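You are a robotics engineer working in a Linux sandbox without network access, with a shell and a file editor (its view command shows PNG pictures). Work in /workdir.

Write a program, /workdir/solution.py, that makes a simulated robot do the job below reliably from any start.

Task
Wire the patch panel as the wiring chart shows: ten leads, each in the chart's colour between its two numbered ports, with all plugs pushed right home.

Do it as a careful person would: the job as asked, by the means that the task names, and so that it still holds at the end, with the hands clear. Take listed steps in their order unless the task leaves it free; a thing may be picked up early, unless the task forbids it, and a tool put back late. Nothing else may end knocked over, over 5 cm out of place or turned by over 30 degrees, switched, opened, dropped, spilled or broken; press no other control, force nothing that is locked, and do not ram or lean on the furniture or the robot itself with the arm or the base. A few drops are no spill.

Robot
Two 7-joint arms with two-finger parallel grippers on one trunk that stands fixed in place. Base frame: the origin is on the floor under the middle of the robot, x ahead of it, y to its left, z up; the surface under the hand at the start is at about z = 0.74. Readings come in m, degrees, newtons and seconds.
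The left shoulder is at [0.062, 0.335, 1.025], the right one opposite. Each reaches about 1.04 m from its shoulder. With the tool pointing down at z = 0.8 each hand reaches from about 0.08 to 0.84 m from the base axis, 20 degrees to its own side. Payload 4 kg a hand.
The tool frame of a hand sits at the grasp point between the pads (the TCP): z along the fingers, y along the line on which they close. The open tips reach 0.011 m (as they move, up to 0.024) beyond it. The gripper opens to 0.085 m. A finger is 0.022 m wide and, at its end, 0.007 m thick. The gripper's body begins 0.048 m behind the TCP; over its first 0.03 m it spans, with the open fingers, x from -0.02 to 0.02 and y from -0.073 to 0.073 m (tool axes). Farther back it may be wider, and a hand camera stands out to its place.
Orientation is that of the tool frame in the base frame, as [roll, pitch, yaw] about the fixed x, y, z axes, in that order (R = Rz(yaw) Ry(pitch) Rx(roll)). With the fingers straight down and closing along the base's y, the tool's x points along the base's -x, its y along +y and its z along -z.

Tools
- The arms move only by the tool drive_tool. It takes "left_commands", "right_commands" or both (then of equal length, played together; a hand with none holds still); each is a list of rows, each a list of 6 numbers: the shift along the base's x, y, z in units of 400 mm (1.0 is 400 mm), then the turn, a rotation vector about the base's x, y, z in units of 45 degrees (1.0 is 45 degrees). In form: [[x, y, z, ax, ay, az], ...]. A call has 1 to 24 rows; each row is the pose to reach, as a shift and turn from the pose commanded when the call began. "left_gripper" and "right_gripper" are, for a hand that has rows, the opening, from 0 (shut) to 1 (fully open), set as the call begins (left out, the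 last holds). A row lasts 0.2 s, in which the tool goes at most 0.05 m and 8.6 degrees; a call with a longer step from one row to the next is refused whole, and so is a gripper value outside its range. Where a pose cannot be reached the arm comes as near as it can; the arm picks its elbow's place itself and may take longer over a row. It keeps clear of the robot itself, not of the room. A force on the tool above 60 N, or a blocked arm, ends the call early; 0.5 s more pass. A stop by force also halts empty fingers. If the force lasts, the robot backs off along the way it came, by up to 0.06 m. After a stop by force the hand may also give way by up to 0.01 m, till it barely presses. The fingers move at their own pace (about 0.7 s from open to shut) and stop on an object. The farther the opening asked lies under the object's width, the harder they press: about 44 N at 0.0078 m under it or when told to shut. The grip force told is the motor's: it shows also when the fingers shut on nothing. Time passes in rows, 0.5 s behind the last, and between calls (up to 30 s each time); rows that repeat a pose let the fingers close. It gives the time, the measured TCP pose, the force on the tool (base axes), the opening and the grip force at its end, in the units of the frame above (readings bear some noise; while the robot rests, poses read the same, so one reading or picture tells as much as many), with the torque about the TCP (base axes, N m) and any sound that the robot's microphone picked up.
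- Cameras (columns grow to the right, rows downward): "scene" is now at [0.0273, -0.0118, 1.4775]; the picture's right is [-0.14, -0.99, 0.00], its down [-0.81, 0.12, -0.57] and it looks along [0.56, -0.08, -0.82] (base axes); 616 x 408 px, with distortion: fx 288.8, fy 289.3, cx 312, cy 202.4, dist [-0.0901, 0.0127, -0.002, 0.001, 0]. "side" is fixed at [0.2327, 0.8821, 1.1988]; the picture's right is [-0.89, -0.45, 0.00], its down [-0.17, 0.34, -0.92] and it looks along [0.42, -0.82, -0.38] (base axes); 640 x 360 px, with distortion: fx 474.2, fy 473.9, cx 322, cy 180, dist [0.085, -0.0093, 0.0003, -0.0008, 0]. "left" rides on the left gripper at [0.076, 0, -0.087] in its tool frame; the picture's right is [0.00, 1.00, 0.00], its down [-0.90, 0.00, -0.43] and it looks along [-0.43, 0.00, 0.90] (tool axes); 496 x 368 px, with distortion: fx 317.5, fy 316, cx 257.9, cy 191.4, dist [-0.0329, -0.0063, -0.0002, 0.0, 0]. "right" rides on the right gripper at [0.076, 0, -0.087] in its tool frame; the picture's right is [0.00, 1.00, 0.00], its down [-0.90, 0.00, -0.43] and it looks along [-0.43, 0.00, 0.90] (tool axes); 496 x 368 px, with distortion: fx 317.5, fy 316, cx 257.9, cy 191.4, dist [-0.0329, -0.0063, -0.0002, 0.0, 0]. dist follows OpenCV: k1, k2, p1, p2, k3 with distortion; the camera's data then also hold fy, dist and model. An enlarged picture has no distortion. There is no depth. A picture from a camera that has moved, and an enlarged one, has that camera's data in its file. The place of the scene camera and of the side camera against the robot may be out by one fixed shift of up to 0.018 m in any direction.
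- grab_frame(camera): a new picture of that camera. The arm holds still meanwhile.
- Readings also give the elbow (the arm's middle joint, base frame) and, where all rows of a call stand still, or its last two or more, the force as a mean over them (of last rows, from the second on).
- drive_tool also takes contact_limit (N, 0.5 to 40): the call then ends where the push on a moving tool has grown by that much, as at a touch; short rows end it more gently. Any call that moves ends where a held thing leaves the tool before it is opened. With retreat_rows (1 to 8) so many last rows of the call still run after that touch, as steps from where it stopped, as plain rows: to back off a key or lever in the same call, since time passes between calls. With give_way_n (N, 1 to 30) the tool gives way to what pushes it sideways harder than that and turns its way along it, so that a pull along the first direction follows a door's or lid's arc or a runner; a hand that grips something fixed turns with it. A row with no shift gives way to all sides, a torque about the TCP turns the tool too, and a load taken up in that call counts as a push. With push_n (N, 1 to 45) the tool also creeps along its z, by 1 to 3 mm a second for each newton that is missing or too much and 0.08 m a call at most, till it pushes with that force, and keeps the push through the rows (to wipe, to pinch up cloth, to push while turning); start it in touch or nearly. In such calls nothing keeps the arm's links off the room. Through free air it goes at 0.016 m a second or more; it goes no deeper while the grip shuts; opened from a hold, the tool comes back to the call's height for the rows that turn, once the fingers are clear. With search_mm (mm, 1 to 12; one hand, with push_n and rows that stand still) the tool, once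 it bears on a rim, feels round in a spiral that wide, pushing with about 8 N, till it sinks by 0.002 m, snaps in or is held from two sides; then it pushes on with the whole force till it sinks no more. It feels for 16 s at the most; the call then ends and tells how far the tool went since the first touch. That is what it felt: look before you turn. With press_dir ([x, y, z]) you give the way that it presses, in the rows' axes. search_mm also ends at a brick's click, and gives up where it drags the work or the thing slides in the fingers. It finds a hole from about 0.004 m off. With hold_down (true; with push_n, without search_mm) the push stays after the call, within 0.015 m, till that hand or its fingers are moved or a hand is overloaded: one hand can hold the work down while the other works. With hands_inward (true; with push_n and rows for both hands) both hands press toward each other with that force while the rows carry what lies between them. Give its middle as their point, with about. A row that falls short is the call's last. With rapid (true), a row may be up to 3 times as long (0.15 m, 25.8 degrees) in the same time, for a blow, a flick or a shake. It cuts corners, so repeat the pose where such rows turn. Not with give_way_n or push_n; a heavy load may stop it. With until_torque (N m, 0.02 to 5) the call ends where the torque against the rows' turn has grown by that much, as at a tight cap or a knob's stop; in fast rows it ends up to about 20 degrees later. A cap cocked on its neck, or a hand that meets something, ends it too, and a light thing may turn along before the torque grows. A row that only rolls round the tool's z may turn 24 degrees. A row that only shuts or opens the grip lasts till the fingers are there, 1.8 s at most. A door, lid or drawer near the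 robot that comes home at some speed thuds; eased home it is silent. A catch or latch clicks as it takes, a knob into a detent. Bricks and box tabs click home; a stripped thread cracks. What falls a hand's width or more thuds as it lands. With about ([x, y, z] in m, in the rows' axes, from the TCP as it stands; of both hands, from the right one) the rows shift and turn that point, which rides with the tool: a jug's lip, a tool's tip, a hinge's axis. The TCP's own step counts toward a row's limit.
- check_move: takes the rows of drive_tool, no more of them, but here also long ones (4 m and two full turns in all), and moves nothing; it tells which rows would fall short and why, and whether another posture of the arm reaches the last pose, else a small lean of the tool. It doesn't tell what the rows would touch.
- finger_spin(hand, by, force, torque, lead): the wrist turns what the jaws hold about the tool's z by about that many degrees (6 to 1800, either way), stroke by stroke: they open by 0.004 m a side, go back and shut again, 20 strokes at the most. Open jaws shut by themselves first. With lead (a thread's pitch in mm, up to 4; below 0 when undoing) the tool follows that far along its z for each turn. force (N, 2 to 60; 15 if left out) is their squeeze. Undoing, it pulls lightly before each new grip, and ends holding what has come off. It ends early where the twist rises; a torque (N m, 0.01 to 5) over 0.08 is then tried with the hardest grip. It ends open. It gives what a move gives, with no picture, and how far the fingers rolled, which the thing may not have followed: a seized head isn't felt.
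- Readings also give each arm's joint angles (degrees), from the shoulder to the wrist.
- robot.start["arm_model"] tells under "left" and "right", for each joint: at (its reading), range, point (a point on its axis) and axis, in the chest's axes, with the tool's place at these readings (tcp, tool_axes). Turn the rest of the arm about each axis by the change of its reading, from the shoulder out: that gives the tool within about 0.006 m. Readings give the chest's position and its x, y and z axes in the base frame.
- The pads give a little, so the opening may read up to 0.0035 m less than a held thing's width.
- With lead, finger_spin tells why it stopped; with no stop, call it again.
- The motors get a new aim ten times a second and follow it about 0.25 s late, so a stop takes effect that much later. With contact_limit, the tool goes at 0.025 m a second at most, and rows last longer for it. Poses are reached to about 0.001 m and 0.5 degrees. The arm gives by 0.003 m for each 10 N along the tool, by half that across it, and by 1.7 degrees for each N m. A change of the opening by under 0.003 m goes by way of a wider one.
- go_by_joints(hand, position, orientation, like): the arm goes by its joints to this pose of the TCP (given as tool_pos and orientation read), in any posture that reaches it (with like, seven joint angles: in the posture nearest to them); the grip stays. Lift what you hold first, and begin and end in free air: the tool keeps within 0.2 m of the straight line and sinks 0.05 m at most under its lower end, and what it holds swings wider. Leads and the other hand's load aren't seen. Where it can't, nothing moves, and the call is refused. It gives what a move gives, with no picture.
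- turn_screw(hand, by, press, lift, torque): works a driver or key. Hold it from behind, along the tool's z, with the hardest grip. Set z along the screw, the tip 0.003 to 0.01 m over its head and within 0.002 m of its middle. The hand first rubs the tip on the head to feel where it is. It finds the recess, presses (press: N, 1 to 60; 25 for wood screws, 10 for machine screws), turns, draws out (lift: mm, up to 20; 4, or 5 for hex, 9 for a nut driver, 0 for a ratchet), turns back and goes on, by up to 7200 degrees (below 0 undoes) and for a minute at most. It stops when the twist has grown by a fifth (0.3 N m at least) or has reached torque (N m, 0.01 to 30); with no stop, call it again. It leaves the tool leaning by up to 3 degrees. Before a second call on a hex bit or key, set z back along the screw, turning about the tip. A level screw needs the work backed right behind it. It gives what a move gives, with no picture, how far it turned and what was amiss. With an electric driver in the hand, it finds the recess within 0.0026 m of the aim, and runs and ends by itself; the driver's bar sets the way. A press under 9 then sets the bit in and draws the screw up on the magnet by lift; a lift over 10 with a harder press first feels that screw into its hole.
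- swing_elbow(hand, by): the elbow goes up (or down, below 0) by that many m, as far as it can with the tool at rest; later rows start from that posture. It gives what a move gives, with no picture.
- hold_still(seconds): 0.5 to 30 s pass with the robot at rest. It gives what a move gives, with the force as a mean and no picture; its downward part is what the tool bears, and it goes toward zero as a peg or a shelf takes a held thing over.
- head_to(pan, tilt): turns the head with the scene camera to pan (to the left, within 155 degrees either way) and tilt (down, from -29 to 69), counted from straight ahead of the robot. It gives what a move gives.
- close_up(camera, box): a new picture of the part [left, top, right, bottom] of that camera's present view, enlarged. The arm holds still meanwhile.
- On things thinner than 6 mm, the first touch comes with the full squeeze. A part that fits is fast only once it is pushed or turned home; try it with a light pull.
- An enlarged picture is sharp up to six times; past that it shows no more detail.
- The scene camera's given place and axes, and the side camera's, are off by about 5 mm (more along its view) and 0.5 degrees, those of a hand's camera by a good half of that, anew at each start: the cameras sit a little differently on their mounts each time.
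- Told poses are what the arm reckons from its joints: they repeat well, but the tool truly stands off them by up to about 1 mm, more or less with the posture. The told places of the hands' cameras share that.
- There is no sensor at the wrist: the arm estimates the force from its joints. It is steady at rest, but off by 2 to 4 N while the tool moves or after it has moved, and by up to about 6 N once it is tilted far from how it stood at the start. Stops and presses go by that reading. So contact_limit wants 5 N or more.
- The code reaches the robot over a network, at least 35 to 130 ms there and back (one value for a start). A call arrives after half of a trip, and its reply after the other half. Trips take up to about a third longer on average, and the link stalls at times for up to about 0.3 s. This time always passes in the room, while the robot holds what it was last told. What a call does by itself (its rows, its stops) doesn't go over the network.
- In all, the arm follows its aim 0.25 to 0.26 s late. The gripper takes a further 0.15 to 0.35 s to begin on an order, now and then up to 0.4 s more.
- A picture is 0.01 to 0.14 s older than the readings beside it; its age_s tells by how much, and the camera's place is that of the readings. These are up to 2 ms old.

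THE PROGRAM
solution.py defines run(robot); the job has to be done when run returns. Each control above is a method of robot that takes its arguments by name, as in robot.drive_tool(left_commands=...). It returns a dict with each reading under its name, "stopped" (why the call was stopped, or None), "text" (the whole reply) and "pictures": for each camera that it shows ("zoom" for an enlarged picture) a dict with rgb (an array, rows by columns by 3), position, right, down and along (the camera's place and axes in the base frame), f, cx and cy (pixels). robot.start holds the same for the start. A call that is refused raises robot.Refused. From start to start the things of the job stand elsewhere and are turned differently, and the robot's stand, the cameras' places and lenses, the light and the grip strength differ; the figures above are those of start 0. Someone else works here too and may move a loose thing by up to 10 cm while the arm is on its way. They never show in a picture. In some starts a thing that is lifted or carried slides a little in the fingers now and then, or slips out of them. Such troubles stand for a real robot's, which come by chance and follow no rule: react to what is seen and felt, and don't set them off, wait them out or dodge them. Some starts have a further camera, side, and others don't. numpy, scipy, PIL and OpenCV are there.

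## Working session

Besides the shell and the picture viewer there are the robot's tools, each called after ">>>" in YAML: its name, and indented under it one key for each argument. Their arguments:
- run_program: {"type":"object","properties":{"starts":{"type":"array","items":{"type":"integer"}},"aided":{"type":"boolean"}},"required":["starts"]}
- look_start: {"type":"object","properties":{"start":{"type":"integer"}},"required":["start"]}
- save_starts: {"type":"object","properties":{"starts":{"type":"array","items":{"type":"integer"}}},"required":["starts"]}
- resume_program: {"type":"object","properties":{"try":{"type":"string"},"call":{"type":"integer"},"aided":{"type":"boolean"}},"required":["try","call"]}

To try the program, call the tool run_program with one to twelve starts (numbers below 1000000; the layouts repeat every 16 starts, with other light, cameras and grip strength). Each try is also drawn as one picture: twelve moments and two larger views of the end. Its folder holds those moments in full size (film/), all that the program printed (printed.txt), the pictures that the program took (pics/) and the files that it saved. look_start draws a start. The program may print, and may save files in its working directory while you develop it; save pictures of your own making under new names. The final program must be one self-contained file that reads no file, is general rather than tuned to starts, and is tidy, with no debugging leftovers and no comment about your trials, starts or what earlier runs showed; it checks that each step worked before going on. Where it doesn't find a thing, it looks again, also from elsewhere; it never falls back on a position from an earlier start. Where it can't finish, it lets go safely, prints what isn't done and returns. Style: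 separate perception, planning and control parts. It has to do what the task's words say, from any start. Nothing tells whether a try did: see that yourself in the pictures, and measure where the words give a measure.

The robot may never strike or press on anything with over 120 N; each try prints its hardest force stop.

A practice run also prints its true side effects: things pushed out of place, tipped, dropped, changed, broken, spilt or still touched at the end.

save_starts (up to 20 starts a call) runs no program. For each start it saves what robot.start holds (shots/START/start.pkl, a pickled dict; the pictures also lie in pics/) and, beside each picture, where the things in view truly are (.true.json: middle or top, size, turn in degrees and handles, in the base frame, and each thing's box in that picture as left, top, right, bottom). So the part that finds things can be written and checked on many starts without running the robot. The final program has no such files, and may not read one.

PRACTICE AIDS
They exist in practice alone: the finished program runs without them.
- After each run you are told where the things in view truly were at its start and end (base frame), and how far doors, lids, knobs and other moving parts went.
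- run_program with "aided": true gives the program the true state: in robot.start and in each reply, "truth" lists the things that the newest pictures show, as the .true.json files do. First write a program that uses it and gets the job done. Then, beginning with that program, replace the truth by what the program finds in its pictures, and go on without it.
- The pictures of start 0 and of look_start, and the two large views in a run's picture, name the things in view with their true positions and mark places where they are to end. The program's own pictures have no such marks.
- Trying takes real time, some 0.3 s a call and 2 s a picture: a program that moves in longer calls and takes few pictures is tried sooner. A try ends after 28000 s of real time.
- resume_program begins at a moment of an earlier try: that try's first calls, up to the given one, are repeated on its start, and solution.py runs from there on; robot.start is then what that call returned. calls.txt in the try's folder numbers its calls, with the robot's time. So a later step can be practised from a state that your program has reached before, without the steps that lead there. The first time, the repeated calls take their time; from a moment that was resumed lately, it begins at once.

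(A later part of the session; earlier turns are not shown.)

```bash
cd /workdir; ls; wc -l src/*; cat src/p1_head.py src/p2_view.py
```

```text
__pycache__
dev
pics
runs
shots
solution.py
src
start0
viz
  171 src/p1_head.py
  226 src/p2_view.py
  262 src/p3_plugs.py
  301 src/p5_plan.py
  637 src/p7_control.py
 1597 total
"""Wire the patch panel as its wiring chart shows.

The program has three parts.
  Perception: finds the panel, reads the chart, calibrates the hand cameras on the sockets,
              and measures plugs on the table, in the fingers and in their sockets.
  Planning:   orders the links and chooses views, grasps, arm postures and carrying paths.
  Control:    moves the arms, checks every step and repeats the steps that failed.

Lengths are in metres and angles in degrees, in the robot's base frame.
"""
from contextlib import suppress
from dataclasses import dataclass

import cv2
import numpy as np
from scipy.optimize import least_squares
from scipy.spatial.transform import Rotation

UP = np.array([0.0, 0.0, 1.0])
SIDES = {"left": 1, "right": -1}
TABLE_Z = 0.74

# The panel: two rows of ports, numbered from the robot's left.
FIXTURE, TESTER = 0, 1
ROW_NAMES = ("FIXTURE", "TESTER")
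PORTS = 12
LEADS = 10
PORT_PITCH = 0.032
ROW_GAP = 0.09
SOCKET_RADIUS = 0.007
PANEL_DEPTH, PANEL_WIDTH, PANEL_HEIGHT = 0.16, 0.41, 0.045
CHART_LEAN = 75.0

# A plug: pin, body and strain relief, and the cable behind them.
PIN_LENGTH, PIN_RADIUS = 0.014, 0.002
BODY_LENGTH, BODY_RADIUS, RIM_RADIUS = 0.028, 0.006, 0.0054
RELIEF_LENGTH, RELIEF_RADII = 0.010, (0.0042, 0.003)
CABLE_LENGTH = 0.25

# The gripper, in its tool frame.
FULL_OPENING = 0.085
FINGER_REACH, FINGER_WIDTH, FINGER_THICKNESS = 0.0235, 0.022, 0.007
CAMERA_PLACE = np.array([0.076, 0.0, -0.087])
CAMERA_TILT = 25.5

# Lead colours as chroma: log(red / green), log(blue / green). Black is told by its darkness.
CHROMA = {"red": (0.90, -0.14), "green": (-0.70, -0.44), "blue": (-0.42, 0.55), "yellow": (0.13, -1.15)}
COLOURS = (*CHROMA, "black")


# ======================================================================================
# Geometry
# ======================================================================================

def unit(vector):
    return np.asarray(vector, float) / np.linalg.norm(vector)


def heading(azimuth, pitch=0.0):
    """The direction with this azimuth that points down by `pitch`."""
    azimuth, pitch = np.radians(azimuth), np.radians(pitch)
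    return np.array([np.cos(azimuth) * np.cos(pitch), np.sin(azimuth) * np.cos(pitch), -np.sin(pitch)])


def wrapped(angle):
    return (angle + 180.0) % 360.0 - 180.0


def ramp(value, low, high):
    return np.clip((value - low) / (high - low), 0.0, 1.0)


def turn(axis, angle):
    return Rotation.from_rotvec(np.asarray(axis, float) * angle, degrees=True).as_matrix()


def tool_frame(azimuth, pitch, bank=0.0):
    """Tool axes with the fingers along heading(azimuth, pitch), closing on a level line.

    Below a pitch of 90 the camera is on the hand's lower side. `bank` rolls the whole hand
    about the level direction of that azimuth."""
    z, x = heading(azimuth, pitch), heading(azimuth, pitch + 90.0)
    return turn(heading(azimuth), bank) @ np.column_stack([x, np.cross(z, x), z])


@dataclass
class Panel:
    """The middle of the panel's top face, and its turn."""
    centre: np.ndarray
    yaw: float

    @property
    def table_z(self):
        return self.centre[2] - PANEL_HEIGHT

    def point(self, ahead, left, up=0.0):
        return self.centre + heading(self.yaw) * ahead + heading(self.yaw + 90.0) * left + UP * up

    def local(self, points):
        return (np.asarray(points) - self.centre) @ turn(UP, self.yaw)

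    def socket(self, row, port):
        return self.point((row - 0.5) * ROW_GAP, ((PORTS + 1) / 2 - port) * PORT_PITCH)

    def sockets(self):
        return np.array([self.socket(row, port) for row in (FIXTURE, TESTER) for port in range(1, PORTS + 1)])

    def covers(self, points, margin=0.0):
        local = np.abs(self.local(points))
        return (local[..., 0] < PANEL_DEPTH / 2 + margin) & (local[..., 1] < PANEL_WIDTH / 2 + margin)

    def ground_z(self, point):
        """The height of the surface under a point."""
        return self.centre[2] if self.covers(point) else self.table_z


@dataclass
class Plug:
    """The middle of a plug's body and the direction in which its pin points."""
    colour: str
    centre: np.ndarray
    axis: np.ndarray
    score: float = 0.0

    @property
    def face(self):
        return self.centre + self.axis * BODY_LENGTH / 2

    @property
    def rear(self):
        return self.centre - self.axis * BODY_LENGTH / 2

    @property
    def tip(self):
        return self.face + self.axis * PIN_LENGTH

    @property
    def azimuth(self):
        return np.degrees(np.arctan2(self.axis[1], self.axis[0]))

    @property
    def pitch(self):
        return np.degrees(np.arcsin(-self.axis[2]))

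    def lowest(self):
        """The height of its lowest point."""
        ends = self.centre[2] - abs(self.axis[2]) * BODY_LENGTH / 2
        return min(ends - BODY_RADIUS * np.hypot(*self.axis[:2]), self.tip[2] - PIN_RADIUS / 2)

    def moved(self, position, axes):
        return Plug(self.colour, position + axes @ self.centre, axes @ self.axis, self.score)

    def seen_from(self, position, axes):
        return self.moved(-axes.T @ position, axes.T)


@dataclass(frozen=True)
class Link:
    """One line of the chart: its colour and its port in each row."""
    colour: str
    ports: tuple

    @property
    def places(self):
        """Its two sockets, by row and port."""
        return list(enumerate(self.ports))

    def __str__(self):
        return f"{self.colour} lead, TESTER {self.ports[TESTER]} to FIXTURE {self.ports[FIXTURE]}"


# ======================================================================================
# Perception
# ======================================================================================

class View:
    """A picture and its camera. `trim` corrects the camera's mounting: a shift and a turn."""

    def __init__(self, picture, trim=np.zeros(6)):
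        self.picture = picture
        self.rgb = picture["rgb"]
        axes = np.column_stack([picture[name] for name in ("right", "down", "along")])
        self.origin = np.asarray(picture["position"]) + axes @ trim[:3]
        self.axes = axes @ Rotation.from_rotvec(trim[3:]).as_matrix()
        self.focal = np.array([picture["f"], picture.get("fy", picture["f"])])
        self.middle = np.array([picture["cx"], picture["cy"]])
        self.size = np.array(self.rgb.shape[1::-1])
        self.ground = backdrop(self.rgb[::4, ::4])

    def project(self, points):
        local = (np.asarray(points) - self.origin) @ self.axes
        depth = np.maximum(local[..., 2], 0.4 * np.linalg.norm(local, axis=-1))
        x, y = local[..., 0] / depth, local[..., 1] / depth
        if self.picture.get("dist") is not None:
            k1, k2, p1, p2, k3 = self.picture["dist"]
            r2 = x * x + y * y
            gain = 1 + r2 * (k1 + r2 * (k2 + r2 * k3))
            x, y = (x * gain + 2 * p1 * x * y + p2 * (r2 + 2 * x * x),
                    y * gain + 2 * p2 * x * y + p1 * (r2 + 2 * y * y))
        return np.stack([x, y], -1) * self.focal + self.middle

    def sample(self, points):
        """The colours at a grid of points, and which of the points are in the picture."""
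        pixels = self.project(points).astype(np.float32)
        colours = cv2.remap(self.rgb.astype(np.float32), pixels, None, cv2.INTER_LINEAR,
                            borderMode=cv2.BORDER_REPLICATE)
        return colours, np.all((pixels >= 0) & (pixels <= self.size - 1), axis=-1)

    def ray(self, pixel):
        """The direction of a pixel of an enlarged picture, which has no distortion."""
        return self.axes @ np.append((pixel - self.middle) / self.focal, 1.0)

    def scale_at(self, point):
        """Pixels to a metre at this point."""
        return self.focal[0] / ((point - self.origin) @ self.axes[:, 2])


def plane_grid(centre, down, right, height, width, step):
    """Points on a plane, as rows along `down` and columns along `right`."""
    rows, columns = (np.arange(-round(span / step / 2), round(span / step / 2) + 1) * step
                     for span in (height, width))
    return centre + rows[:, None, None] * down + columns[None, :, None] * right


def level_grid(centre, depth, width, step, yaw=0.0):
    """A level grid as the robot would draw it: ahead is up and left is left."""
    return plane_grid(centre, -heading(yaw), -heading(yaw + 90.0), depth, width, step)


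def chroma_of(rgb):
    logs = np.log(np.asarray(rgb, np.float32) + 8.0)
    return np.stack([logs[..., 0] - logs[..., 1], logs[..., 2] - logs[..., 1]], -1)


def backdrop(rgb):
    """The colour of the well-lit surface that fills most of these pixels."""
    value = rgb.max(-1)
    low, high = np.percentile(value, [55, 85])
    return np.median(rgb[(value >= low) & (value <= high)], axis=0)


def colour_mask(rgb, colour, ground):
    """How surely each pixel has a lead's colour, from 0 to 1, against a backdrop of the colour `ground`.

    A shadow is nearly as dark as a black lead, but it keeps the backdrop's tint."""
    chroma = chroma_of(rgb)
    if colour == "black":
        limit = 0.42 + 0.3 * ramp(np.linalg.norm(chroma - chroma_of(ground), axis=-1), 0.05, 0.14)
        dark = ramp(rgb.max(-1) / (ground.max(-1) + 1.0), limit + 0.08, limit - 0.08)
        return dark * ramp(np.linalg.norm(chroma, axis=-1), 0.40, 0.25)
    pure = np.array(CHROMA[colour], np.float32)
    share = chroma @ pure / (pure @ pure)
    stray = np.abs(chroma @ np.array([pure[1], -pure[0]])) / (pure @ pure)
    return ramp(share, 0.33, 0.58) * ramp(stray / np.maximum(share, 0.1), 0.75, 0.55)


# ---- the panel ----------------------------------------------------------------------

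def find_panel(view, around, spread, step):
    """The panel within `spread` of a point, by the pattern of its sockets; None if it isn't seen."""
    pattern = level_grid(np.zeros(3), ROW_GAP + 0.03, PORTS * PORT_PITCH, step)
    gaps = np.linalg.norm(pattern[:, :, None] - Panel(np.zeros(3), 0.0).sockets(), axis=-1).min(-1)
    template = ramp(gaps, SOCKET_RADIUS - step, SOCKET_RADIUS + step).astype(np.float32)
    around = np.array([around[0], around[1], TABLE_Z + PANEL_HEIGHT])
    best, panel = 0.55, None
    for yaw in np.arange(-20.0, 20.1, 1.0):
        grid = level_grid(around, ROW_GAP + 0.03 + 2 * spread[0], PORTS * PORT_PITCH + 2 * spread[1], step, yaw)
        grey = view.sample(grid)[0].mean(-1)
        _, score, _, (column, row) = cv2.minMaxLoc(cv2.matchTemplate(grey, template, cv2.TM_CCOEFF_NORMED))
        if score > best:
            best, panel = score, Panel(grid[row + template.shape[0] // 2, column + template.shape[1] // 2], yaw)
    return panel


def socket_pixel(view, socket):
    """The pixel of the middle of the dark disc near `socket`; None if no whole disc is there."""
    step = 0.0002
    for _ in range(3):
        grid = level_grid(socket, 0.023, 0.023, step)
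        colours, seen = view.sample(grid)
        if not seen.all():
            return None
        grey = colours.mean(-1)
        dark = (grey < np.percentile(grey, [10, 85]).mean()).astype(np.uint8)
        outlines = cv2.findContours(dark, cv2.RETR_EXTERNAL, cv2.CHAIN_APPROX_NONE)[0]
        if not outlines:
            return None
        outline = max(outlines, key=cv2.contourArea)
        moments = cv2.moments(outline)
        if moments["m00"] < 100:
            return None
        middle = np.array([moments["m10"], moments["m01"]]) / moments["m00"]
        socket = grid[0, 0] - step * np.array([middle[1], middle[0], 0.0])
    radii = np.linalg.norm(outline[:, 0] - middle, axis=1) * step
    if abs(radii.mean() - SOCKET_RADIUS) > 0.0008 or radii.std() > 0.0005:
        return None
    return view.project(socket)


def count_off_ports(view, panel):
    """The panel, shifted along its rows to where every port has a socket; None if there is no such place."""
    for ports in (0, -1, 1, -2, 2):
        shifted = Panel(panel.point(0.0, ports * PORT_PITCH), panel.yaw)
        if sum(socket_pixel(view, socket) is None for socket in shifted.sockets()) < 2:
            return shifted
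    return None


def calibrate(pictures, panel, trim):
    """Fits the panel's pose and a hand camera's mounting to the sockets in that camera's pictures.

    Returns both, and how many sockets each picture showed."""
    sightings = []
    for picture in pictures:
        view = View(picture, trim)
        pixels = {index: socket_pixel(view, socket) for index, socket in enumerate(panel.sockets())}
        indices = [index for index, pixel in pixels.items() if pixel is not None]
        sightings.append((picture, indices, np.array([pixels[index] for index in indices]).reshape(-1, 2)))

    def misfit(x):
        sockets = Panel(x[:3], np.degrees(x[3])).sockets()
        terms = [[(x[2] - TABLE_Z - PANEL_HEIGHT) / 0.001], x[4:7] / 0.003, x[7:10] / 0.005, x[10:] / 0.0004]
        for (picture, indices, pixels), arm_error in zip(sightings, x[10:].reshape(-1, 3)):
            errors = (View(picture, x[4:10]).project(sockets[indices] + arm_error) - pixels).ravel() / 0.2
            terms.append(errors / np.sqrt(np.sqrt(1 + (errors / 2) ** 2)))
        return np.concatenate(terms)

    guess = np.r_[panel.centre, np.radians(panel.yaw), trim, np.zeros(3 * len(pictures))]
    x = least_squares(misfit, guess, x_scale=0.001).x
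    return Panel(x[:3], np.degrees(x[3])), x[4:10], [len(indices) for _, indices, _ in sightings]


# ---- the chart ----------------------------------------------------------------------

def chart_plane(panel):
    """The middle of the chart that leans back behind the panel, and its downward direction."""
    down = -heading(panel.yaw, -CHART_LEAN)
    return panel.point(0.125, 0.0, -PANEL_HEIGHT) - down * 0.145, down


def find_dots(rgb, paper):
    """The middles of the chart's port marks: discs and rings with bare paper round them."""
    blank = (rgb.min(-1) > 0.82 * paper.min(-1)).astype(np.uint8)
    _, labels, stats, _ = cv2.connectedComponentsWithStats(blank, connectivity=4)
    ink = ((blank == 0) | (stats[labels, cv2.CC_STAT_AREA] < 300)).astype(np.uint8)
    depth = cv2.distanceTransform(ink, cv2.DIST_L2, cv2.DIST_MASK_PRECISE)
    circle = np.array([heading(angle)[:2] for angle in range(0, 360, 10)])
    dots = []
    for dot in cv2.connectedComponentsWithStats((depth > 5.0).astype(np.uint8))[3][1:]:
        radius = depth[round(dot[1]), round(dot[0])]
        ring = (dot + circle * (radius + 3.0)).astype(np.float32)[None]
        if radius > 6.0 and cv2.remap(ink, ring, None, cv2.INTER_NEAREST, borderValue=1).mean() < 0.3:
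            dots.append(dot)
    return np.array(dots)


def dot_rows(dots):
    """The rows of twelve evenly spaced points among `dots`, from the top down."""
    rows = []
    for first in dots:
        for last in dots:
            span = last - first
            if span[0] < 220 or abs(span[1]) > 0.25 * span[0]:
                continue
            gaps = np.linalg.norm(np.linspace(first, last, PORTS)[:, None] - dots, axis=-1)
            if gaps.min(1).max() < 0.25 * span[0] / (PORTS - 1):
                rows.append(dots[gaps.argmin(1)])
    return sorted(rows, key=lambda row: row[:, 1].mean())


def read_chart(view, panel):
    """The chart's links; None unless the picture shows all of them beyond doubt."""
    middle, down = chart_plane(panel)
    rgb = view.sample(plane_grid(middle, down, -heading(panel.yaw + 90.0), 0.30, 0.52, 0.001))[0]
    paper = cv2.blur(cv2.morphologyEx(cv2.blur(rgb, (7, 7)), cv2.MORPH_CLOSE, np.ones((41, 41))), (21, 21))
    rows = dot_rows(find_dots(rgb, paper))
    if len(rows) != 2:
        return None
    masks = {colour: colour_mask(rgb, colour, paper) for colour in COLOURS}

    def along(mask, start, end):
        pixels = np.linspace(start, end, 40).astype(np.float32)[None]
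        return cv2.remap(mask.astype(np.float32), pixels, None, cv2.INTER_LINEAR).mean()

    def colour_at(dot):
        shares = {colour: along(mask, dot - [3, 0], dot + [3, 0]) for colour, mask in masks.items()}
        return max(shares, key=shares.get) if max(shares.values()) > 0.5 else None

    tops, bottoms = ([(port, dot, colour_at(dot)) for port, dot in enumerate(row, 1)] for row in rows)
    links = []
    for port, dot, colour in tops:
        ends = [(along(masks[colour], dot, end), other) for other, end, same in bottoms if colour and same == colour]
        if ends and max(ends)[0] > 0.6:
            links.append(Link(colour, (max(ends)[1], port)))
    return links if len(links) == len({link.ports[FIXTURE] for link in links}) == LEADS else None
```

```bash
cd /workdir; cat src/p3_plugs.py
```

```text
# ---- plugs --------------------------------------------------------------------------

def past_fingers(view, points):
    """Which points a hand camera sees above its own fingers."""
    local = (points - view.origin) @ view.axes
    return local[..., 1] < 0.125 * local[..., 2]


def behind_panel(view, points, panel):
    """Which points the panel hides or nearly hides."""
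    rays = points - view.origin
    share = (panel.centre[2] - view.origin[2]) / rays[..., 2:]
    return panel.covers(view.origin + rays * share, 0.002) | panel.covers(points, 0.012)


def plug_template(azimuth):
    """A kernel, at a millimetre to the pixel, that answers to a lying plug with its cable behind it."""
    grid = level_grid(np.zeros(3), 0.06, 0.06, 0.001)
    ahead, aside = grid @ heading(azimuth), np.abs(grid @ heading(azimuth + 90.0))
    half = BODY_LENGTH / 2
    parts = ((1.0, (np.abs(ahead) < half - 0.001) & (aside < 0.005)),
             (0.25, (ahead < -half) & (ahead > -half - 0.011) & (aside < 0.0025)),
             (-0.6, (np.abs(ahead) < half + 0.008) & (aside > 0.0075) & (aside < 0.0105)),
             (-0.5, (ahead > half + 0.004) & (ahead < half + 0.012) & (aside < 0.006)),
             (-0.3, (ahead < -half - 0.007) & (ahead > -half - 0.014) & (aside > 0.0045) & (aside < 0.0075)))
    return sum(weight * part / part.sum() for weight, part in parts).astype(np.float32)


class TableMap:
    """A hand camera's picture, laid flat at the height of plugs that lie on the table or the panel."""
    STEP = 0.001

    def __init__(self, view, panel, around, size, on_panel=False):
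        height = (panel.centre[2] if on_panel else panel.table_z) + BODY_RADIUS
        self.grid = level_grid(np.array([around[0], around[1], height]), size[0], size[1], self.STEP)
        rgb, seen = view.sample(self.grid)
        seen &= past_fingers(view, self.grid)
        self.seen = seen & (panel.covers(self.grid) if on_panel else ~behind_panel(view, self.grid, panel))
        ground = backdrop(rgb[self.seen]) if self.seen.sum() > 100 else view.ground
        self.masks = {colour: colour_mask(rgb, colour, ground).astype(np.float32) for colour in COLOURS}
        self.clutter = np.max(list(self.masks.values()), axis=0)
        self.surface = self.seen if on_panel else self.table_top(rgb)

    def table_top(self, rgb):
        """The hull of what has the commonest colour: that leaves out the floor and the table's edges."""
        top = np.zeros(self.seen.shape, np.uint8)
        bright = self.seen & (self.clutter < 0.1)
        if bright.any():
            chroma = cv2.blur(chroma_of(rgb), (3, 3))
            bare = bright & (np.linalg.norm(chroma - np.median(chroma[bright], axis=0), axis=-1) < 0.07)
            patches = cv2.findNonZero(cv2.morphologyEx(bare.astype(np.uint8), cv2.MORPH_OPEN, np.ones((9, 9))))
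            if patches is not None:
                cv2.fillConvexPoly(top, cv2.convexHull(patches), 1)
        return top > 0

    def at(self, image, points, outside):
        """The values of one of the map's images at these points."""
        cells = np.round((self.grid[0, 0] - points)[..., :2] / self.STEP).astype(int)
        inside = np.all((cells >= 0) & (cells < image.shape), axis=-1)
        cells[~inside] = 0
        return np.where(inside & self.seen[cells[..., 0], cells[..., 1]], image[cells[..., 0], cells[..., 1]], outside)

    def plugs(self, colour):
        """The plugs of this colour, the clearest first."""
        mask = np.where(self.seen, self.masks[colour], 0.4).astype(np.float32)
        azimuths = np.arange(-180.0, 180.0, 10.0)
        best, index = np.full(mask.shape, -1.0, np.float32), np.zeros(mask.shape, int)
        for k, azimuth in enumerate(azimuths):
            answer = cv2.filter2D(mask, -1, plug_template(azimuth), borderType=cv2.BORDER_CONSTANT)
            index[answer > best] = k
            best = np.maximum(best, answer)
        best[cv2.erode((self.seen & self.surface).astype(np.uint8), np.ones((11, 11)), borderValue=0) == 0] = 0.0
        best[cv2.blur(self.clutter * self.seen, (71, 71)) > 0.5] = 0.0
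        plugs = []
        while best.max() > 0.68 and len(plugs) < 6:
            cell = np.unravel_index(best.argmax(), best.shape)
            plug = Plug(colour, self.grid[cell], heading(azimuths[index[cell]]), float(best[cell]))
            offsets = self.grid - plug.centre
            best[(np.abs(offsets @ plug.axis) < 0.03) & (np.abs(offsets @ np.cross(UP, plug.axis)) < 0.01)] = 0.0
            plugs.append(plug)
        return plugs


def outline_distance(view, pixels, plug, start, end, radii):
    """Pixels' distances, in metres and negative inside, from the outline of a round part of a plug."""
    angles = np.linspace(0.0, 2 * np.pi, 24, endpoint=False)
    first = unit(np.cross(plug.axis, plug.centre - view.origin))
    ring = np.outer(np.cos(angles), first) + np.outer(np.sin(angles), np.cross(plug.axis, first))
    rims = [view.project(plug.centre + plug.axis * at + ring * radius) for at, radius in zip((start, end), radii)]
    sides = np.array([rims[1][0] - rims[0][0], rims[0][12] - rims[1][12]]) @ [[0, 1], [-1, 0]]
    sides /= np.linalg.norm(sides, axis=1, keepdims=True) + 1e-9
    normals = np.vstack([np.column_stack([np.cos(angles), np.sin(angles)]), sides, -sides])
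    reach = (np.vstack(rims) @ normals.T).max(0)
    return (pixels @ normals.T - reach).max(1) / view.scale_at(plug.centre)


def plug_distance(view, pixels, plug):
    half = BODY_LENGTH / 2
    return np.minimum(outline_distance(view, pixels, plug, half, -half, (BODY_RADIUS, BODY_RADIUS)),
                      outline_distance(view, pixels, plug, -half, -half - RELIEF_LENGTH, RELIEF_RADII))


class Silhouette:
    """The pixels round a plug's supposed outline in one view, to compare other poses with."""

    def __init__(self, view, plug, blur):
        self.view, self.blur = view, blur
        scale = view.scale_at(plug.centre)
        stride = max(1, int(0.6 * blur * scale))
        span = np.arange(-0.034 * scale, 0.034 * scale, stride)
        pixels = np.round(view.project(plug.centre) + np.stack(np.meshgrid(span, span), -1).reshape(-1, 2))
        pixels = pixels[np.all((pixels >= 0) & (pixels < view.size), axis=1)]
        half = BODY_LENGTH / 2
        cable = -half - RELIEF_LENGTH
        keep = np.abs(plug_distance(view, pixels, plug)) < 3 * blur + 0.0005
        keep &= outline_distance(view, pixels, plug, cable + 0.001, cable - 0.012, (0.0045, 0.009)) > 0
        if plug.colour == "black":
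            pin = outline_distance(view, pixels, plug, half, half + PIN_LENGTH, (0.0025, 0.0025))
            keep &= (pin > 0) | (plug_distance(view, pixels, plug) < -0.0005)
        self.pixels = pixels[keep]
        columns, rows = self.pixels.astype(int).T
        mask = colour_mask(view.rgb, plug.colour, view.ground).astype(np.float32)
        self.shares = cv2.GaussianBlur(mask, (0, 0), 0.5 * blur * scale)[rows, columns]
        self.weight = stride / scale / blur

    def misfit(self, plug):
        inside = 0.5 - 0.5 * np.tanh(plug_distance(self.view, self.pixels, plug) / (0.6 * self.blur))
        return (inside - self.shares) * self.weight

    def agreement(self, plug):
        """Near 1 where the picture shows the plug's colour inside this outline and not outside it."""
        inside = plug_distance(self.view, self.pixels, plug) < 0
        if min(inside.sum(), (~inside).sum()) < 20:
            return 0.0
        return self.shares[inside].mean() - self.shares[~inside].mean()


def fit_plug(views, guess, panel):
    """The plug near `guess` whose outline best matches the views, searched from coarse to fine."""
    scales = np.array([0.001, 0.001, 0.001, 3.0, 3.0])

    def misfit(steps, start, shapes):
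        x = start + (steps - 1.0) * scales
        plug = Plug(guess.colour, x[:3], heading(x[3], x[4]))
        gap = (plug.lowest() - panel.ground_z(start[:3])) / 0.001
        resting = [1.5 * gap if gap < 0 else 0.5 * np.arcsinh(3 * gap), x[4] / 200.0]
        return np.concatenate([shape.misfit(plug) for shape in shapes] + [resting])

    plug = guess
    for blur in (0.003, 0.0015, 0.0007, 0.0005):
        start = np.r_[plug.centre, plug.azimuth, plug.pitch]
        shapes = [Silhouette(view, plug, blur) for view in views]
        steps = least_squares(misfit, np.ones(5), diff_step=0.02, max_nfev=15, args=(start, shapes)).x
        x = start + (steps - 1.0) * scales
        plug = Plug(guess.colour, x[:3], heading(x[3], x[4]))
    plug.score = min(Silhouette(view, plug, 0.0005).agreement(plug) for view in views)
    return plug


def nearest_plug(view, panel, guess):
    """The plug in a view that is most like `guess`, laid on the surface under it; None if there is none."""
    plugs = TableMap(view, panel, guess.centre, (0.16, 0.16), panel.covers(guess.centre)).plugs(guess.colour)
    return min(plugs, key=lambda plug: np.linalg.norm(plug.centre - guess.centre) - 0.01 * plug.axis @ guess.axis,
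               default=None)


def measure_lying_plug(views, guess, panel):
    """A plug's pose from two views, given the place where the first shows it on its surface.

    It may lie flat, stand on its pin with the cable holding its rear up, or hang by the cable."""
    back = views[0].origin - guess.centre
    starts = [(0.0, 0.0), (0.009, 25.0)]
    other = nearest_plug(views[1], panel, guess)
    if other is not None:
        rays = np.column_stack([back / back[2], other.centre - views[1].origin])
        rise = np.linalg.lstsq(rays, other.centre - guess.centre, rcond=None)[0][0]
        starts += [(np.clip(rise, -0.05, 0.06), pitch) for pitch in (10.0, 45.0)]
    fits = []
    for rise, pitch in starts:
        start = Plug(guess.colour, guess.centre + back * rise / back[2], heading(guess.azimuth, pitch))
        fits.append(fit_plug(views, start, panel))
        if fits[-1].score > 0.8:
            break
    return max(fits, key=lambda plug: plug.score)


def obstructed(views, grasp):
    """Whether a cable or another plug lies where the fingers would come down."""
    points = grasp.footprint()
    blocked = np.ones(len(points), bool)
    for view in views:
        rgb = view.sample(points[None])[0]
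        clutter = np.max([colour_mask(rgb, colour, view.ground)[0] for colour in COLOURS], axis=0) > 0.6
        blocked &= clutter & (plug_distance(view, view.project(points), grasp.plug) > 0.0015)
    return blocked.sum() > 4


def find_rim(view, colour, centre, axis, radius, dark_inside, reach):
    """Finds the near side of a round edge, up to `reach` sideways and up or down from where it is expected.

    The edge belongs to a plug of this colour or to its socket; other leads that cross it are left out.
    Returns the pixel of the circle's middle, and the edge's contrast."""
    towards = unit(np.cross(axis, np.cross(view.origin - centre, axis)))
    angles = np.radians(np.linspace(-65.0, 65.0, 27))
    spokes = np.outer(np.cos(angles), towards) + np.outer(np.sin(angles), np.cross(axis, towards))
    scale = view.scale_at(centre)
    value = view.rgb.min(-1) if dark_inside else view.rgb.max(-1)
    light = np.log(cv2.GaussianBlur(value.astype(np.float32), (0, 0), 0.00012 * scale) + 8.0)
    others = np.max([colour_mask(view.rgb, other, view.ground) for other in CHROMA if other != colour], axis=0)
    light[cv2.GaussianBlur(others, (0, 0), 0.0004 * scale) > 0.2] = np.nan
    shifts = np.stack(np.meshgrid(*(np.arange(-span, span, 0.0001) for span in reach)), -1).reshape(-1, 1, 2) * scale
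    inner, outer = (cv2.remap(light, (view.project(centre + spokes * (radius + gap)) + shifts).astype(np.float32),
                              None, cv2.INTER_LINEAR, borderMode=cv2.BORDER_REPLICATE) for gap in (-0.0003, 0.0003))
    contrast = np.nan_to_num(np.arcsinh((outer - inner if dark_inside else inner - outer) / 0.1)).mean(1)
    return view.project(centre) + shifts[contrast.argmax(), 0], contrast.max()


def measure_held_plug(view, pose, expected):
    """The pose in the tool frame of the plug between the fingers, which may have slid from `expected`.

    Its front end is dark against the panel and its rear rim catches the light. The score is the
    contrast of the clearer of the two."""
    def build(x):
        return Plug(expected.colour, expected.centre + x[:3], turn([0, 1, 0], x[3]) @ expected.axis).moved(*pose)

    def misfit(x, pixels, weights):
        errors = (view.project([build(x).face, build(x).rear]) - pixels) * weights[:, None]
        return np.r_[errors.ravel(), x[:3] / 0.004, x[3] / 8.0]

    x = np.zeros(4)
    for reach in (0.009, 0.003):
        plug = build(x)
        rims = [find_rim(view, plug.colour, end, plug.axis, RIM_RADIUS, dark, (0.002, reach))
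                for end, dark in ((plug.face, True), (plug.rear, False))]
        pixels, contrasts = (np.array(column) for column in zip(*rims))
        x = least_squares(misfit, x, x_scale=[0.001, 0.001, 0.001, 1.0], args=(pixels, 0.5 * (contrasts > 1.2))).x
    held = build(x).seen_from(*pose)
    held.score = contrasts.max()
    return held


def seating_gap(view, colour, socket):
    """How far the plug in a socket stands above its seat.

    Infinite if the socket is seen to be empty, and None if cables hide it."""
    pixel, contrast = find_rim(view, colour, socket, -UP, SOCKET_RADIUS, True, (0.003, 0.003))
    foot = view.origin + view.ray(pixel) * (socket - view.origin)[2] / view.ray(pixel)[2] if contrast > 1.2 else socket
    body = view.sample(plane_grid(foot + UP * 0.015, -UP, view.axes[:, 0], 0.01, 0.01, 0.0005))[0]
    shares = {each: colour_mask(body, each, view.ground).mean() for each in COLOURS}
    if shares[colour] < 0.3:
        return np.inf if sum(shares.values()) < 0.5 else None

    def gap_at(edge, reach, clear):
        pixel, contrast = find_rim(view, colour, foot + UP * (edge + 0.005), -UP, RIM_RADIUS, False, (reach, 0.006))
        ray = view.ray(pixel)
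        height = (view.origin + ray * ((foot - view.origin)[:2] @ ray[:2]) / (ray[:2] @ ray[:2]) - foot)[2]
        return max(height - edge, 0.0) if contrast > clear else None

    # The lower edge tells more exactly than the rear rim, but a black plug's is lost against the socket.
    return gap_at(BODY_LENGTH, 0.002, 0.4) if colour == "black" else gap_at(0.0, 0.0005, 1.0)
```

```bash
cd /workdir; cat src/p5_plan.py
```

```text
# ======================================================================================
# Planning
# ======================================================================================

# A plug that is to be inserted is gripped with the fingers at a slant to its pin. The hand can
# then pick it off the table, and it leans to one side, clear of the panel, when the pin points down.
SLANT = 60.0
LEAN_AZIMUTH, EASY_AZIMUTH = 100.0, 115.0
PICK_OPENING, RELEASE_OPENING = 0.028, 0.021
STRIP = -PANEL_DEPTH / 2 - 0.08

# Spheres round the hand, its camera and the wrist: x, y, z in the tool frame, and radius.
HAND_SHAPE = np.array([
    [0.085, 0.0, -0.105, 0.027], [0.0, 0.045, -0.06, 0.02], [0.0, -0.045, -0.06, 0.02],
    [0.0, 0.026, -0.025, 0.014], [0.0, -0.026, -0.025, 0.014], [0.0, 0.0, -0.10, 0.045],
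    [-0.04, 0.0, -0.12, 0.025], [0.06, 0.025, -0.16, 0.028], [0.06, -0.025, -0.16, 0.028],
    [0.0, 0.0, -0.16, 0.05], [0.0, 0.0, -0.23, 0.05], [0.0, 0.0, -0.31, 0.05]])


def azimuth_of(axes):
    """The azimuth of tool axes made by tool_frame."""
    return np.degrees(np.arctan2(-axes[0, 1], axes[1, 1]))


def twist(azimuth, side):
    """How far a hand at this azimuth is turned from the middle of its wrist's range."""
    return abs(wrapped(azimuth - EASY_AZIMUTH * side))


class Kinematics:
    """One arm as a shoulder, an elbow and a wrist, with the lengths of the robot's own model."""

    def __init__(self, start, hand):
        model = start["arm_model"][hand]
        shoulder, elbow, wrist, tcp = (np.array(point) for point in (*model["point"][1::2], model["tcp"]))
        self.shoulder = np.array(start["chest position"]) + shoulder @ np.array(start["chest axes"])
        self.upper, self.fore, self.hand = (np.linalg.norm(link) for link in (elbow - shoulder, wrist - elbow, tcp - wrist))
        self.limits = np.array(model["range"])
        self.side = SIDES[hand]

    def posture(self, pose):
        """Joint angles for a pose, clear of their limits and with the upper arm not upright; None if there are none."""
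        if twist(azimuth_of(pose[1]), self.side) > 140.0:
            return None
        options = [self.solve(pose, heading(90.0 * self.side, -up)) for up in (48.0, 40.0, 32.0, 58.0, 24.0, 70.0)]
        return max((joints for joints in options if joints is not None), key=lambda q: min(q[1], 30.0), default=None)

    def solve(self, pose, elbow_way):
        def angle(first, second, about):
            return np.degrees(np.arctan2(np.cross(first, second) @ about, first @ second))

        fingers = pose[1][:, 2]
        wrist = pose[0] - fingers * self.hand
        reach = wrist - self.shoulder
        distance, line = np.linalg.norm(reach), unit(reach)
        along = (self.upper ** 2 - self.fore ** 2 + distance ** 2) / (2 * distance)
        by_trunk = wrist[0] < 0.22 and abs(wrist[1]) < 0.4
        if distance > self.upper + self.fore - 0.015 or along >= self.upper or by_trunk:
            return None
        elbow = line * along + unit(elbow_way - line * (elbow_way @ line)) * np.sqrt(self.upper ** 2 - along ** 2)
        upper, fore = unit(elbow), unit(reach - elbow)
        lift, bend, nod = unit(np.cross(UP, upper)), unit(np.cross(upper, fore)), unit(np.cross(fore, fingers))
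        joints = np.array([angle(heading(90.0), lift, -UP), angle(UP, upper, lift), angle(lift, bend, upper),
                           angle(upper, fore, bend), angle(bend, nod, fore), angle(fore, fingers, nod),
                           angle(nod, -pose[1][:, 1], fingers)])
        if abs(joints[4]) > 120.0:
            joints[4:] = wrapped(joints[4:] * [1, -1, 1] + [180.0, 0.0, 180.0])
        joints[::2] *= self.side
        room = np.minimum(joints - self.limits[:, 0], self.limits[:, 1] - joints).min()
        return joints if room > 4.0 else None


def clearance(pose, panel, filled=()):
    """The room between the hand and the table, the panel, the chart and the inserted plugs."""
    centres, radii = panel.local(pose[0] + HAND_SHAPE[:, :3] @ pose[1].T), HAND_SHAPE[:, 3]

    def to_box(points, low, high):
        return np.linalg.norm(np.maximum(0.0, np.maximum(np.subtract(low, points), np.subtract(points, high))), axis=1)

    corner = np.array([PANEL_DEPTH / 2, PANEL_WIDTH / 2, 0.0])
    upright = centres - np.outer(centres[:, 2] + PANEL_HEIGHT, [1 / np.tan(np.radians(CHART_LEAN)), 0, 0])
    gaps = [centres[:, 2] + PANEL_HEIGHT, to_box(centres, -corner - UP, corner),
            to_box(upright, [0.10, -0.235, -1.0], [0.3, 0.235, 0.27])]
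    for row, port in filled:
        foot = panel.local(panel.socket(row, port))
        gaps.append(to_box(centres, foot, foot + UP * (BODY_LENGTH + RELIEF_LENGTH)) - BODY_RADIUS)
    return (np.min(gaps, axis=0) - radii).min()


def fingers_fit(pose, panel, filled=()):
    """Whether the open fingers can come down to a pose past the panel's edge and the inserted plugs."""
    outer = PICK_OPENING / 2 + FINGER_THICKNESS
    points = pose[0] + np.array([[x * FINGER_WIDTH, side * (outer + bulge), FINGER_REACH - back]
                                 for x in (-0.5, 0.0, 0.5) for side in (-1, 1)
                                 for back, bulge in ((0.0, 0.0), (0.01, 0.0), (0.02, 0.006), (0.035, 0.009))]) @ pose[1].T
    heights = points[:, 2] - panel.centre[2]
    low = points[heights < BODY_LENGTH + RELIEF_LENGTH]
    gaps = [np.linalg.norm((low - panel.socket(*place))[:, :2], axis=1) for place in filled]
    return not (panel.covers(points[heights < 0.0], 0.004).any() or np.any(np.less(gaps, BODY_RADIUS + 0.004)))


def plan_order(links):
    """Which hand does which link, and in what order.

    The work goes from the middle of the panel outwards, so that each hand leans over empty ports."""
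    links = sorted(links, key=lambda link: sum(link.ports))
    half = len(links) // 2
    left, right = [("left", link) for link in links[half - 1::-1]], [("right", link) for link in links[half:]]
    return left[:1] + right + left[1:]


def viewpoint(target, azimuth, pitch, distance, aside=0.0):
    """The pose from which the hand camera sees `target` above the fingers."""
    axes = tool_frame(azimuth, pitch)
    camera = target - heading(azimuth, pitch - CAMERA_TILT + 12.0) * distance + axes[:, 1] * aside
    return camera - axes @ CAMERA_PLACE, axes


@dataclass
class Grasp:
    """A plug, the pose in which the hand grips it, and whether it can be inserted from that grip."""
    plug: Plug
    pose: tuple
    inserts: bool = False

    @property
    def held(self):
        """The plug in the tool frame."""
        return self.plug.seen_from(*self.pose)

    def footprint(self):
        """Points that the lowest parts of the fingers sweep as they come down and close."""
        position, axes = self.pose
        edge = np.array([position + axes @ [x, 0.0, FINGER_REACH] for x in np.linspace(-0.5, 0.5, 23) * FINGER_WIDTH])
        edge = edge[edge[:, 2] < edge[:, 2].min() + 0.0045]
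        ahead, aside = heading(self.plug.azimuth), heading(self.plug.azimuth + 90.0)
        span = (edge - edge[0]) @ ahead
        offsets = np.arange(BODY_RADIUS + 0.0025, PICK_OPENING / 2 + FINGER_THICKNESS + 0.002, 0.001)
        points = np.array([edge[0] + ahead * a + aside * b for b in np.r_[-offsets, offsets]
                           for a in np.arange(span.min() - 0.003, span.max() + 0.003, 0.001)])
        points[:, 2] = edge[:, 2].min()
        return points


def plugging_grasp(plug):
    """The grasp for inserting. The body sticks out beyond the fingers, so that it can be pushed home."""
    axes = tool_frame(plug.azimuth, plug.pitch + SLANT)
    axis = axes.T @ plug.axis
    under = np.cross([0, 1, 0], axis)
    corner = np.array([FINGER_WIDTH / 2, 0.0, FINGER_REACH])
    face = axis * ((corner * [-1, 1, 1]) @ axis + 0.004) + under * (corner @ under - 0.0047)
    return Grasp(plug, (plug.face - axes @ face, axes), inserts=True)


def azimuths_along(plug, side):
    """The hand's two azimuths along a plug: first the plug's own, unless that twists the wrist far."""
    own, opposite = plug.azimuth, plug.azimuth + 180.0
    return (own, opposite) if twist(own, side) < 120.0 else (opposite, own)


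def moving_grasps(plug, depth, side):
    """Grasps for shifting a plug, the steepest first. The fingers end `depth` below the plug's middle."""
    for azimuth in azimuths_along(plug, side):
        for pitch in (90.0, 78.0, 102.0, 66.0, 114.0):
            axes = tool_frame(azimuth, pitch)
            lowest = axes @ [np.sign(90.0 - pitch) * FINGER_WIDTH / 2, 0.0, FINGER_REACH]
            back = heading(azimuth) * np.sign(90.0 - pitch) * 0.004
            yield Grasp(plug, (plug.centre - back - UP * depth - lowest, axes))


def shifted_plugs(plug):
    """Places near a plug to which it can be drawn without pushing its cable, the nearest first."""
    ahead, aside = heading(plug.azimuth), heading(plug.azimuth + 90.0)
    shifts = [(a, b) for a in np.arange(0.0, 0.11, 0.01) for b in np.arange(-0.07, 0.071, 0.01) if np.hypot(a, b) > 0.015]
    return [Plug(plug.colour, plug.centre + ahead * a + aside * b, plug.axis)
            for a, b in sorted(shifts, key=lambda shift: np.hypot(*shift))]


def holding(held, tip, axes):
    """The pose with these axes that brings the held plug's tip to a point."""
    return tip - axes @ held.tip, axes


def raised(pose, height):
    return pose[0] + UP * height, pose[1]


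def backed(pose, distance, height):
    """A pose drawn back along the fingers and raised."""
    return pose[0] - pose[1][:, 2] * distance + UP * height, pose[1]


def lowest_finger(pose):
    """The height of the fingers' lowest corner."""
    return pose[0][2] + pose[1][2, 2] * FINGER_REACH - abs(pose[1][2, 0]) * FINGER_WIDTH / 2


def slant_of(held):
    return np.degrees(np.arctan2(-held.axis[0], held.axis[2]))


def lift_paths(pose, held, panel, side):
    """Ways to lift a lead and let it hang over the strip in front of the panel; the later need less reach."""
    left = np.clip(panel.local(pose[0])[1], -0.33, 0.33)
    for pitch in (85.0, 70.0):
        axes = tool_frame(azimuth_of(pose[1]), pitch)
        for shift in np.linspace(0.0, 0.2 * side - left, 5):
            yield [raised(pose, 0.03), (pose[0] + heading(panel.yaw + 90.0) * shift / 2 + UP * 0.16, axes),
                   holding(held, panel.point(STRIP, left + shift, 0.245), axes)]


def laying_path(held, panel, port, side, attempt):
    """Takes a hanging lead towards a TESTER socket so that its other plug comes to lie in front of the panel.

    Each further attempt sets that plug down from another side, since it may topple either way."""
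    left = panel.local(panel.socket(TESTER, port))[1]
    start = (0.04, -0.1, 0.1, -0.04)[attempt % 4]
    stations = ((STRIP, 0.10 + start, 0.245, 110.0, 85.0, 0.0), (STRIP + 0.005, 0.10 + start / 4, 0.215, 90.0, 115.0, 10.0),
                (STRIP + 0.01, 0.10, 0.185, 85.0, 145.0, 20.0), (STRIP + 0.05, 0.085, 0.115, 85.0, 150.0, 20.0),
                (-0.035, 0.08, 0.055, 92.0, 150.0, 10.0))
    return [holding(held, panel.point(ahead, left + side * aside, up),
                    tool_frame(panel.yaw + side * azimuth, pitch, -side * bank))
            for ahead, aside, up, azimuth, pitch, bank in stations]


def closing_path(pose, held, panel, port, side):
    """Takes a lead's second plug from where it lies to the panel's front edge, turning its pin down."""
    left = panel.local(panel.socket(FIXTURE, port))[1]
    stations = ((-0.125, 0.04, 0.02, 120.0, 100.0), (-0.11, 0.025, 0.025, 102.0, 135.0))
    lift = 0.05 if panel.covers(pose[0], 0.02) else 0.025
    return [raised(pose, lift)] + [
        holding(held, panel.point(ahead, left + side * aside, up), tool_frame(panel.yaw + side * azimuth, pitch))
        for ahead, aside, up, azimuth, pitch in stations]


def entry_points(panel, row, port, side):
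    """The way of a pin to a socket, from the place where the hold on the plug is checked.

    Finished leads arch sideways over the TESTER row. The plug comes in low from the free side,
    so that it pushes them aside and does not press one down onto the socket."""
    ahead, left, _ = panel.local(panel.socket(row, port))
    stations = (((-0.045, 0.075, 0.022), (-0.012, 0.065, 0.007), (0.0, 0.03, 0.006)) if row == TESTER
                else ((-0.055, 0.015, 0.025), (0.0, 0.0, 0.014)))
    return [panel.point(ahead + a, left + side * b, up) for a, b, up in (*stations, (0.0, 0.0, 0.006))]


def upright(held, tip, panel, side):
    """The pose that points the held plug straight down, with its tip at a point."""
    pitch = 90.0 + np.clip(slant_of(held), SLANT - 20.0, SLANT + 6.0)
    return holding(held, tip, tool_frame(panel.yaw + side * LEAN_AZIMUTH, pitch))


def insertable(held, panel):
    """Whether a held plug can be set upright with enough of its pin below the fingers."""
    tip = np.zeros(3)
    return -23.0 < slant_of(held) - SLANT < 11.0 and lowest_finger(upright(held, tip, panel, 1)) > 0.009


def handy_paths(pose, held, panel, anchor, side):
    """Ways to lay a half-plugged lead's free plug where it is easy to take: in front of the panel and along it."""
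    plug = held.moved(*pose)
    ahead, left, _ = panel.local(anchor)
    azimuth = azimuth_of(pose[1]) + (0.0 if held.axis[0] < 0 else 180.0)
    pitch = np.degrees(np.arctan2(-plug.axis[2], plug.axis @ heading(azimuth)))
    wanted = wrapped(panel.yaw + 110.0 * side - azimuth)
    height = panel.centre[2] + 0.06 if panel.covers(plug.centre, 0.03) else plug.centre[2] + 0.025
    above = raised(pose, max(0.01, height - plug.centre[2]))
    level = turn(heading(azimuth + 90.0), np.clip(pitch, 0.0, 20.0) - pitch)
    for share in (1.0, 0.6, 0.3, 0.0):
        for axes in (turn(UP, wanted * share) @ level @ pose[1], turn(UP, wanted * share) @ pose[1]):
            centre = panel.point(-0.14, left + side * (0.05 if ahead > 0 else 0.13))
            goal = centre - axes @ held.centre, axes
            goal = raised(goal, panel.table_z + 0.001 - min(held.moved(*goal).lowest(), lowest_finger(goal)))
            yield [above, raised(goal, above[0][2] - goal[0][2]), goal]


def staging_paths(held, panel, side):
    """Ways to lay a hanging lead straight along the front of the panel, where either hand can take it."""
    facing = -np.sign(held.axis[0])
    final = facing * slant_of(held) - 90.0
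    stations = ((-0.14, 0.235, 30.0), (-0.05, 0.195, 25.0), (0.03, 0.12, 12.0 + final / 2), (0.11, 0.02, final),
                (0.145, BODY_RADIUS - PANEL_HEIGHT + 0.004, final))
    for shift in (0.0, 0.05, 0.1, 0.15, 0.2):
        poses = []
        for along, up, lean in stations:
            axes = tool_frame(panel.yaw + 90.0 * side, 90.0 + lean * facing)
            poses.append((panel.point(STRIP, side * (along * facing + shift), up) - axes @ held.centre, axes))
        yield poses


def rows_through(start, poses, step, swing=7.0):
    """Poses at small, even intervals along straight lines from `start` through `poses`."""
    rows = []
    for (first, first_axes), (last, last_axes) in zip([start] + poses, poses):
        rotation = Rotation.from_matrix(last_axes @ first_axes.T).as_rotvec(degrees=True)
        count = max(1, int(np.ceil(max(np.linalg.norm(last - first) / step, np.linalg.norm(rotation) / swing))))
        rows += [(first + (last - first) * k / count, turn(rotation, k / count) @ first_axes)
                 for k in range(1, count + 1)]
    return rows
```

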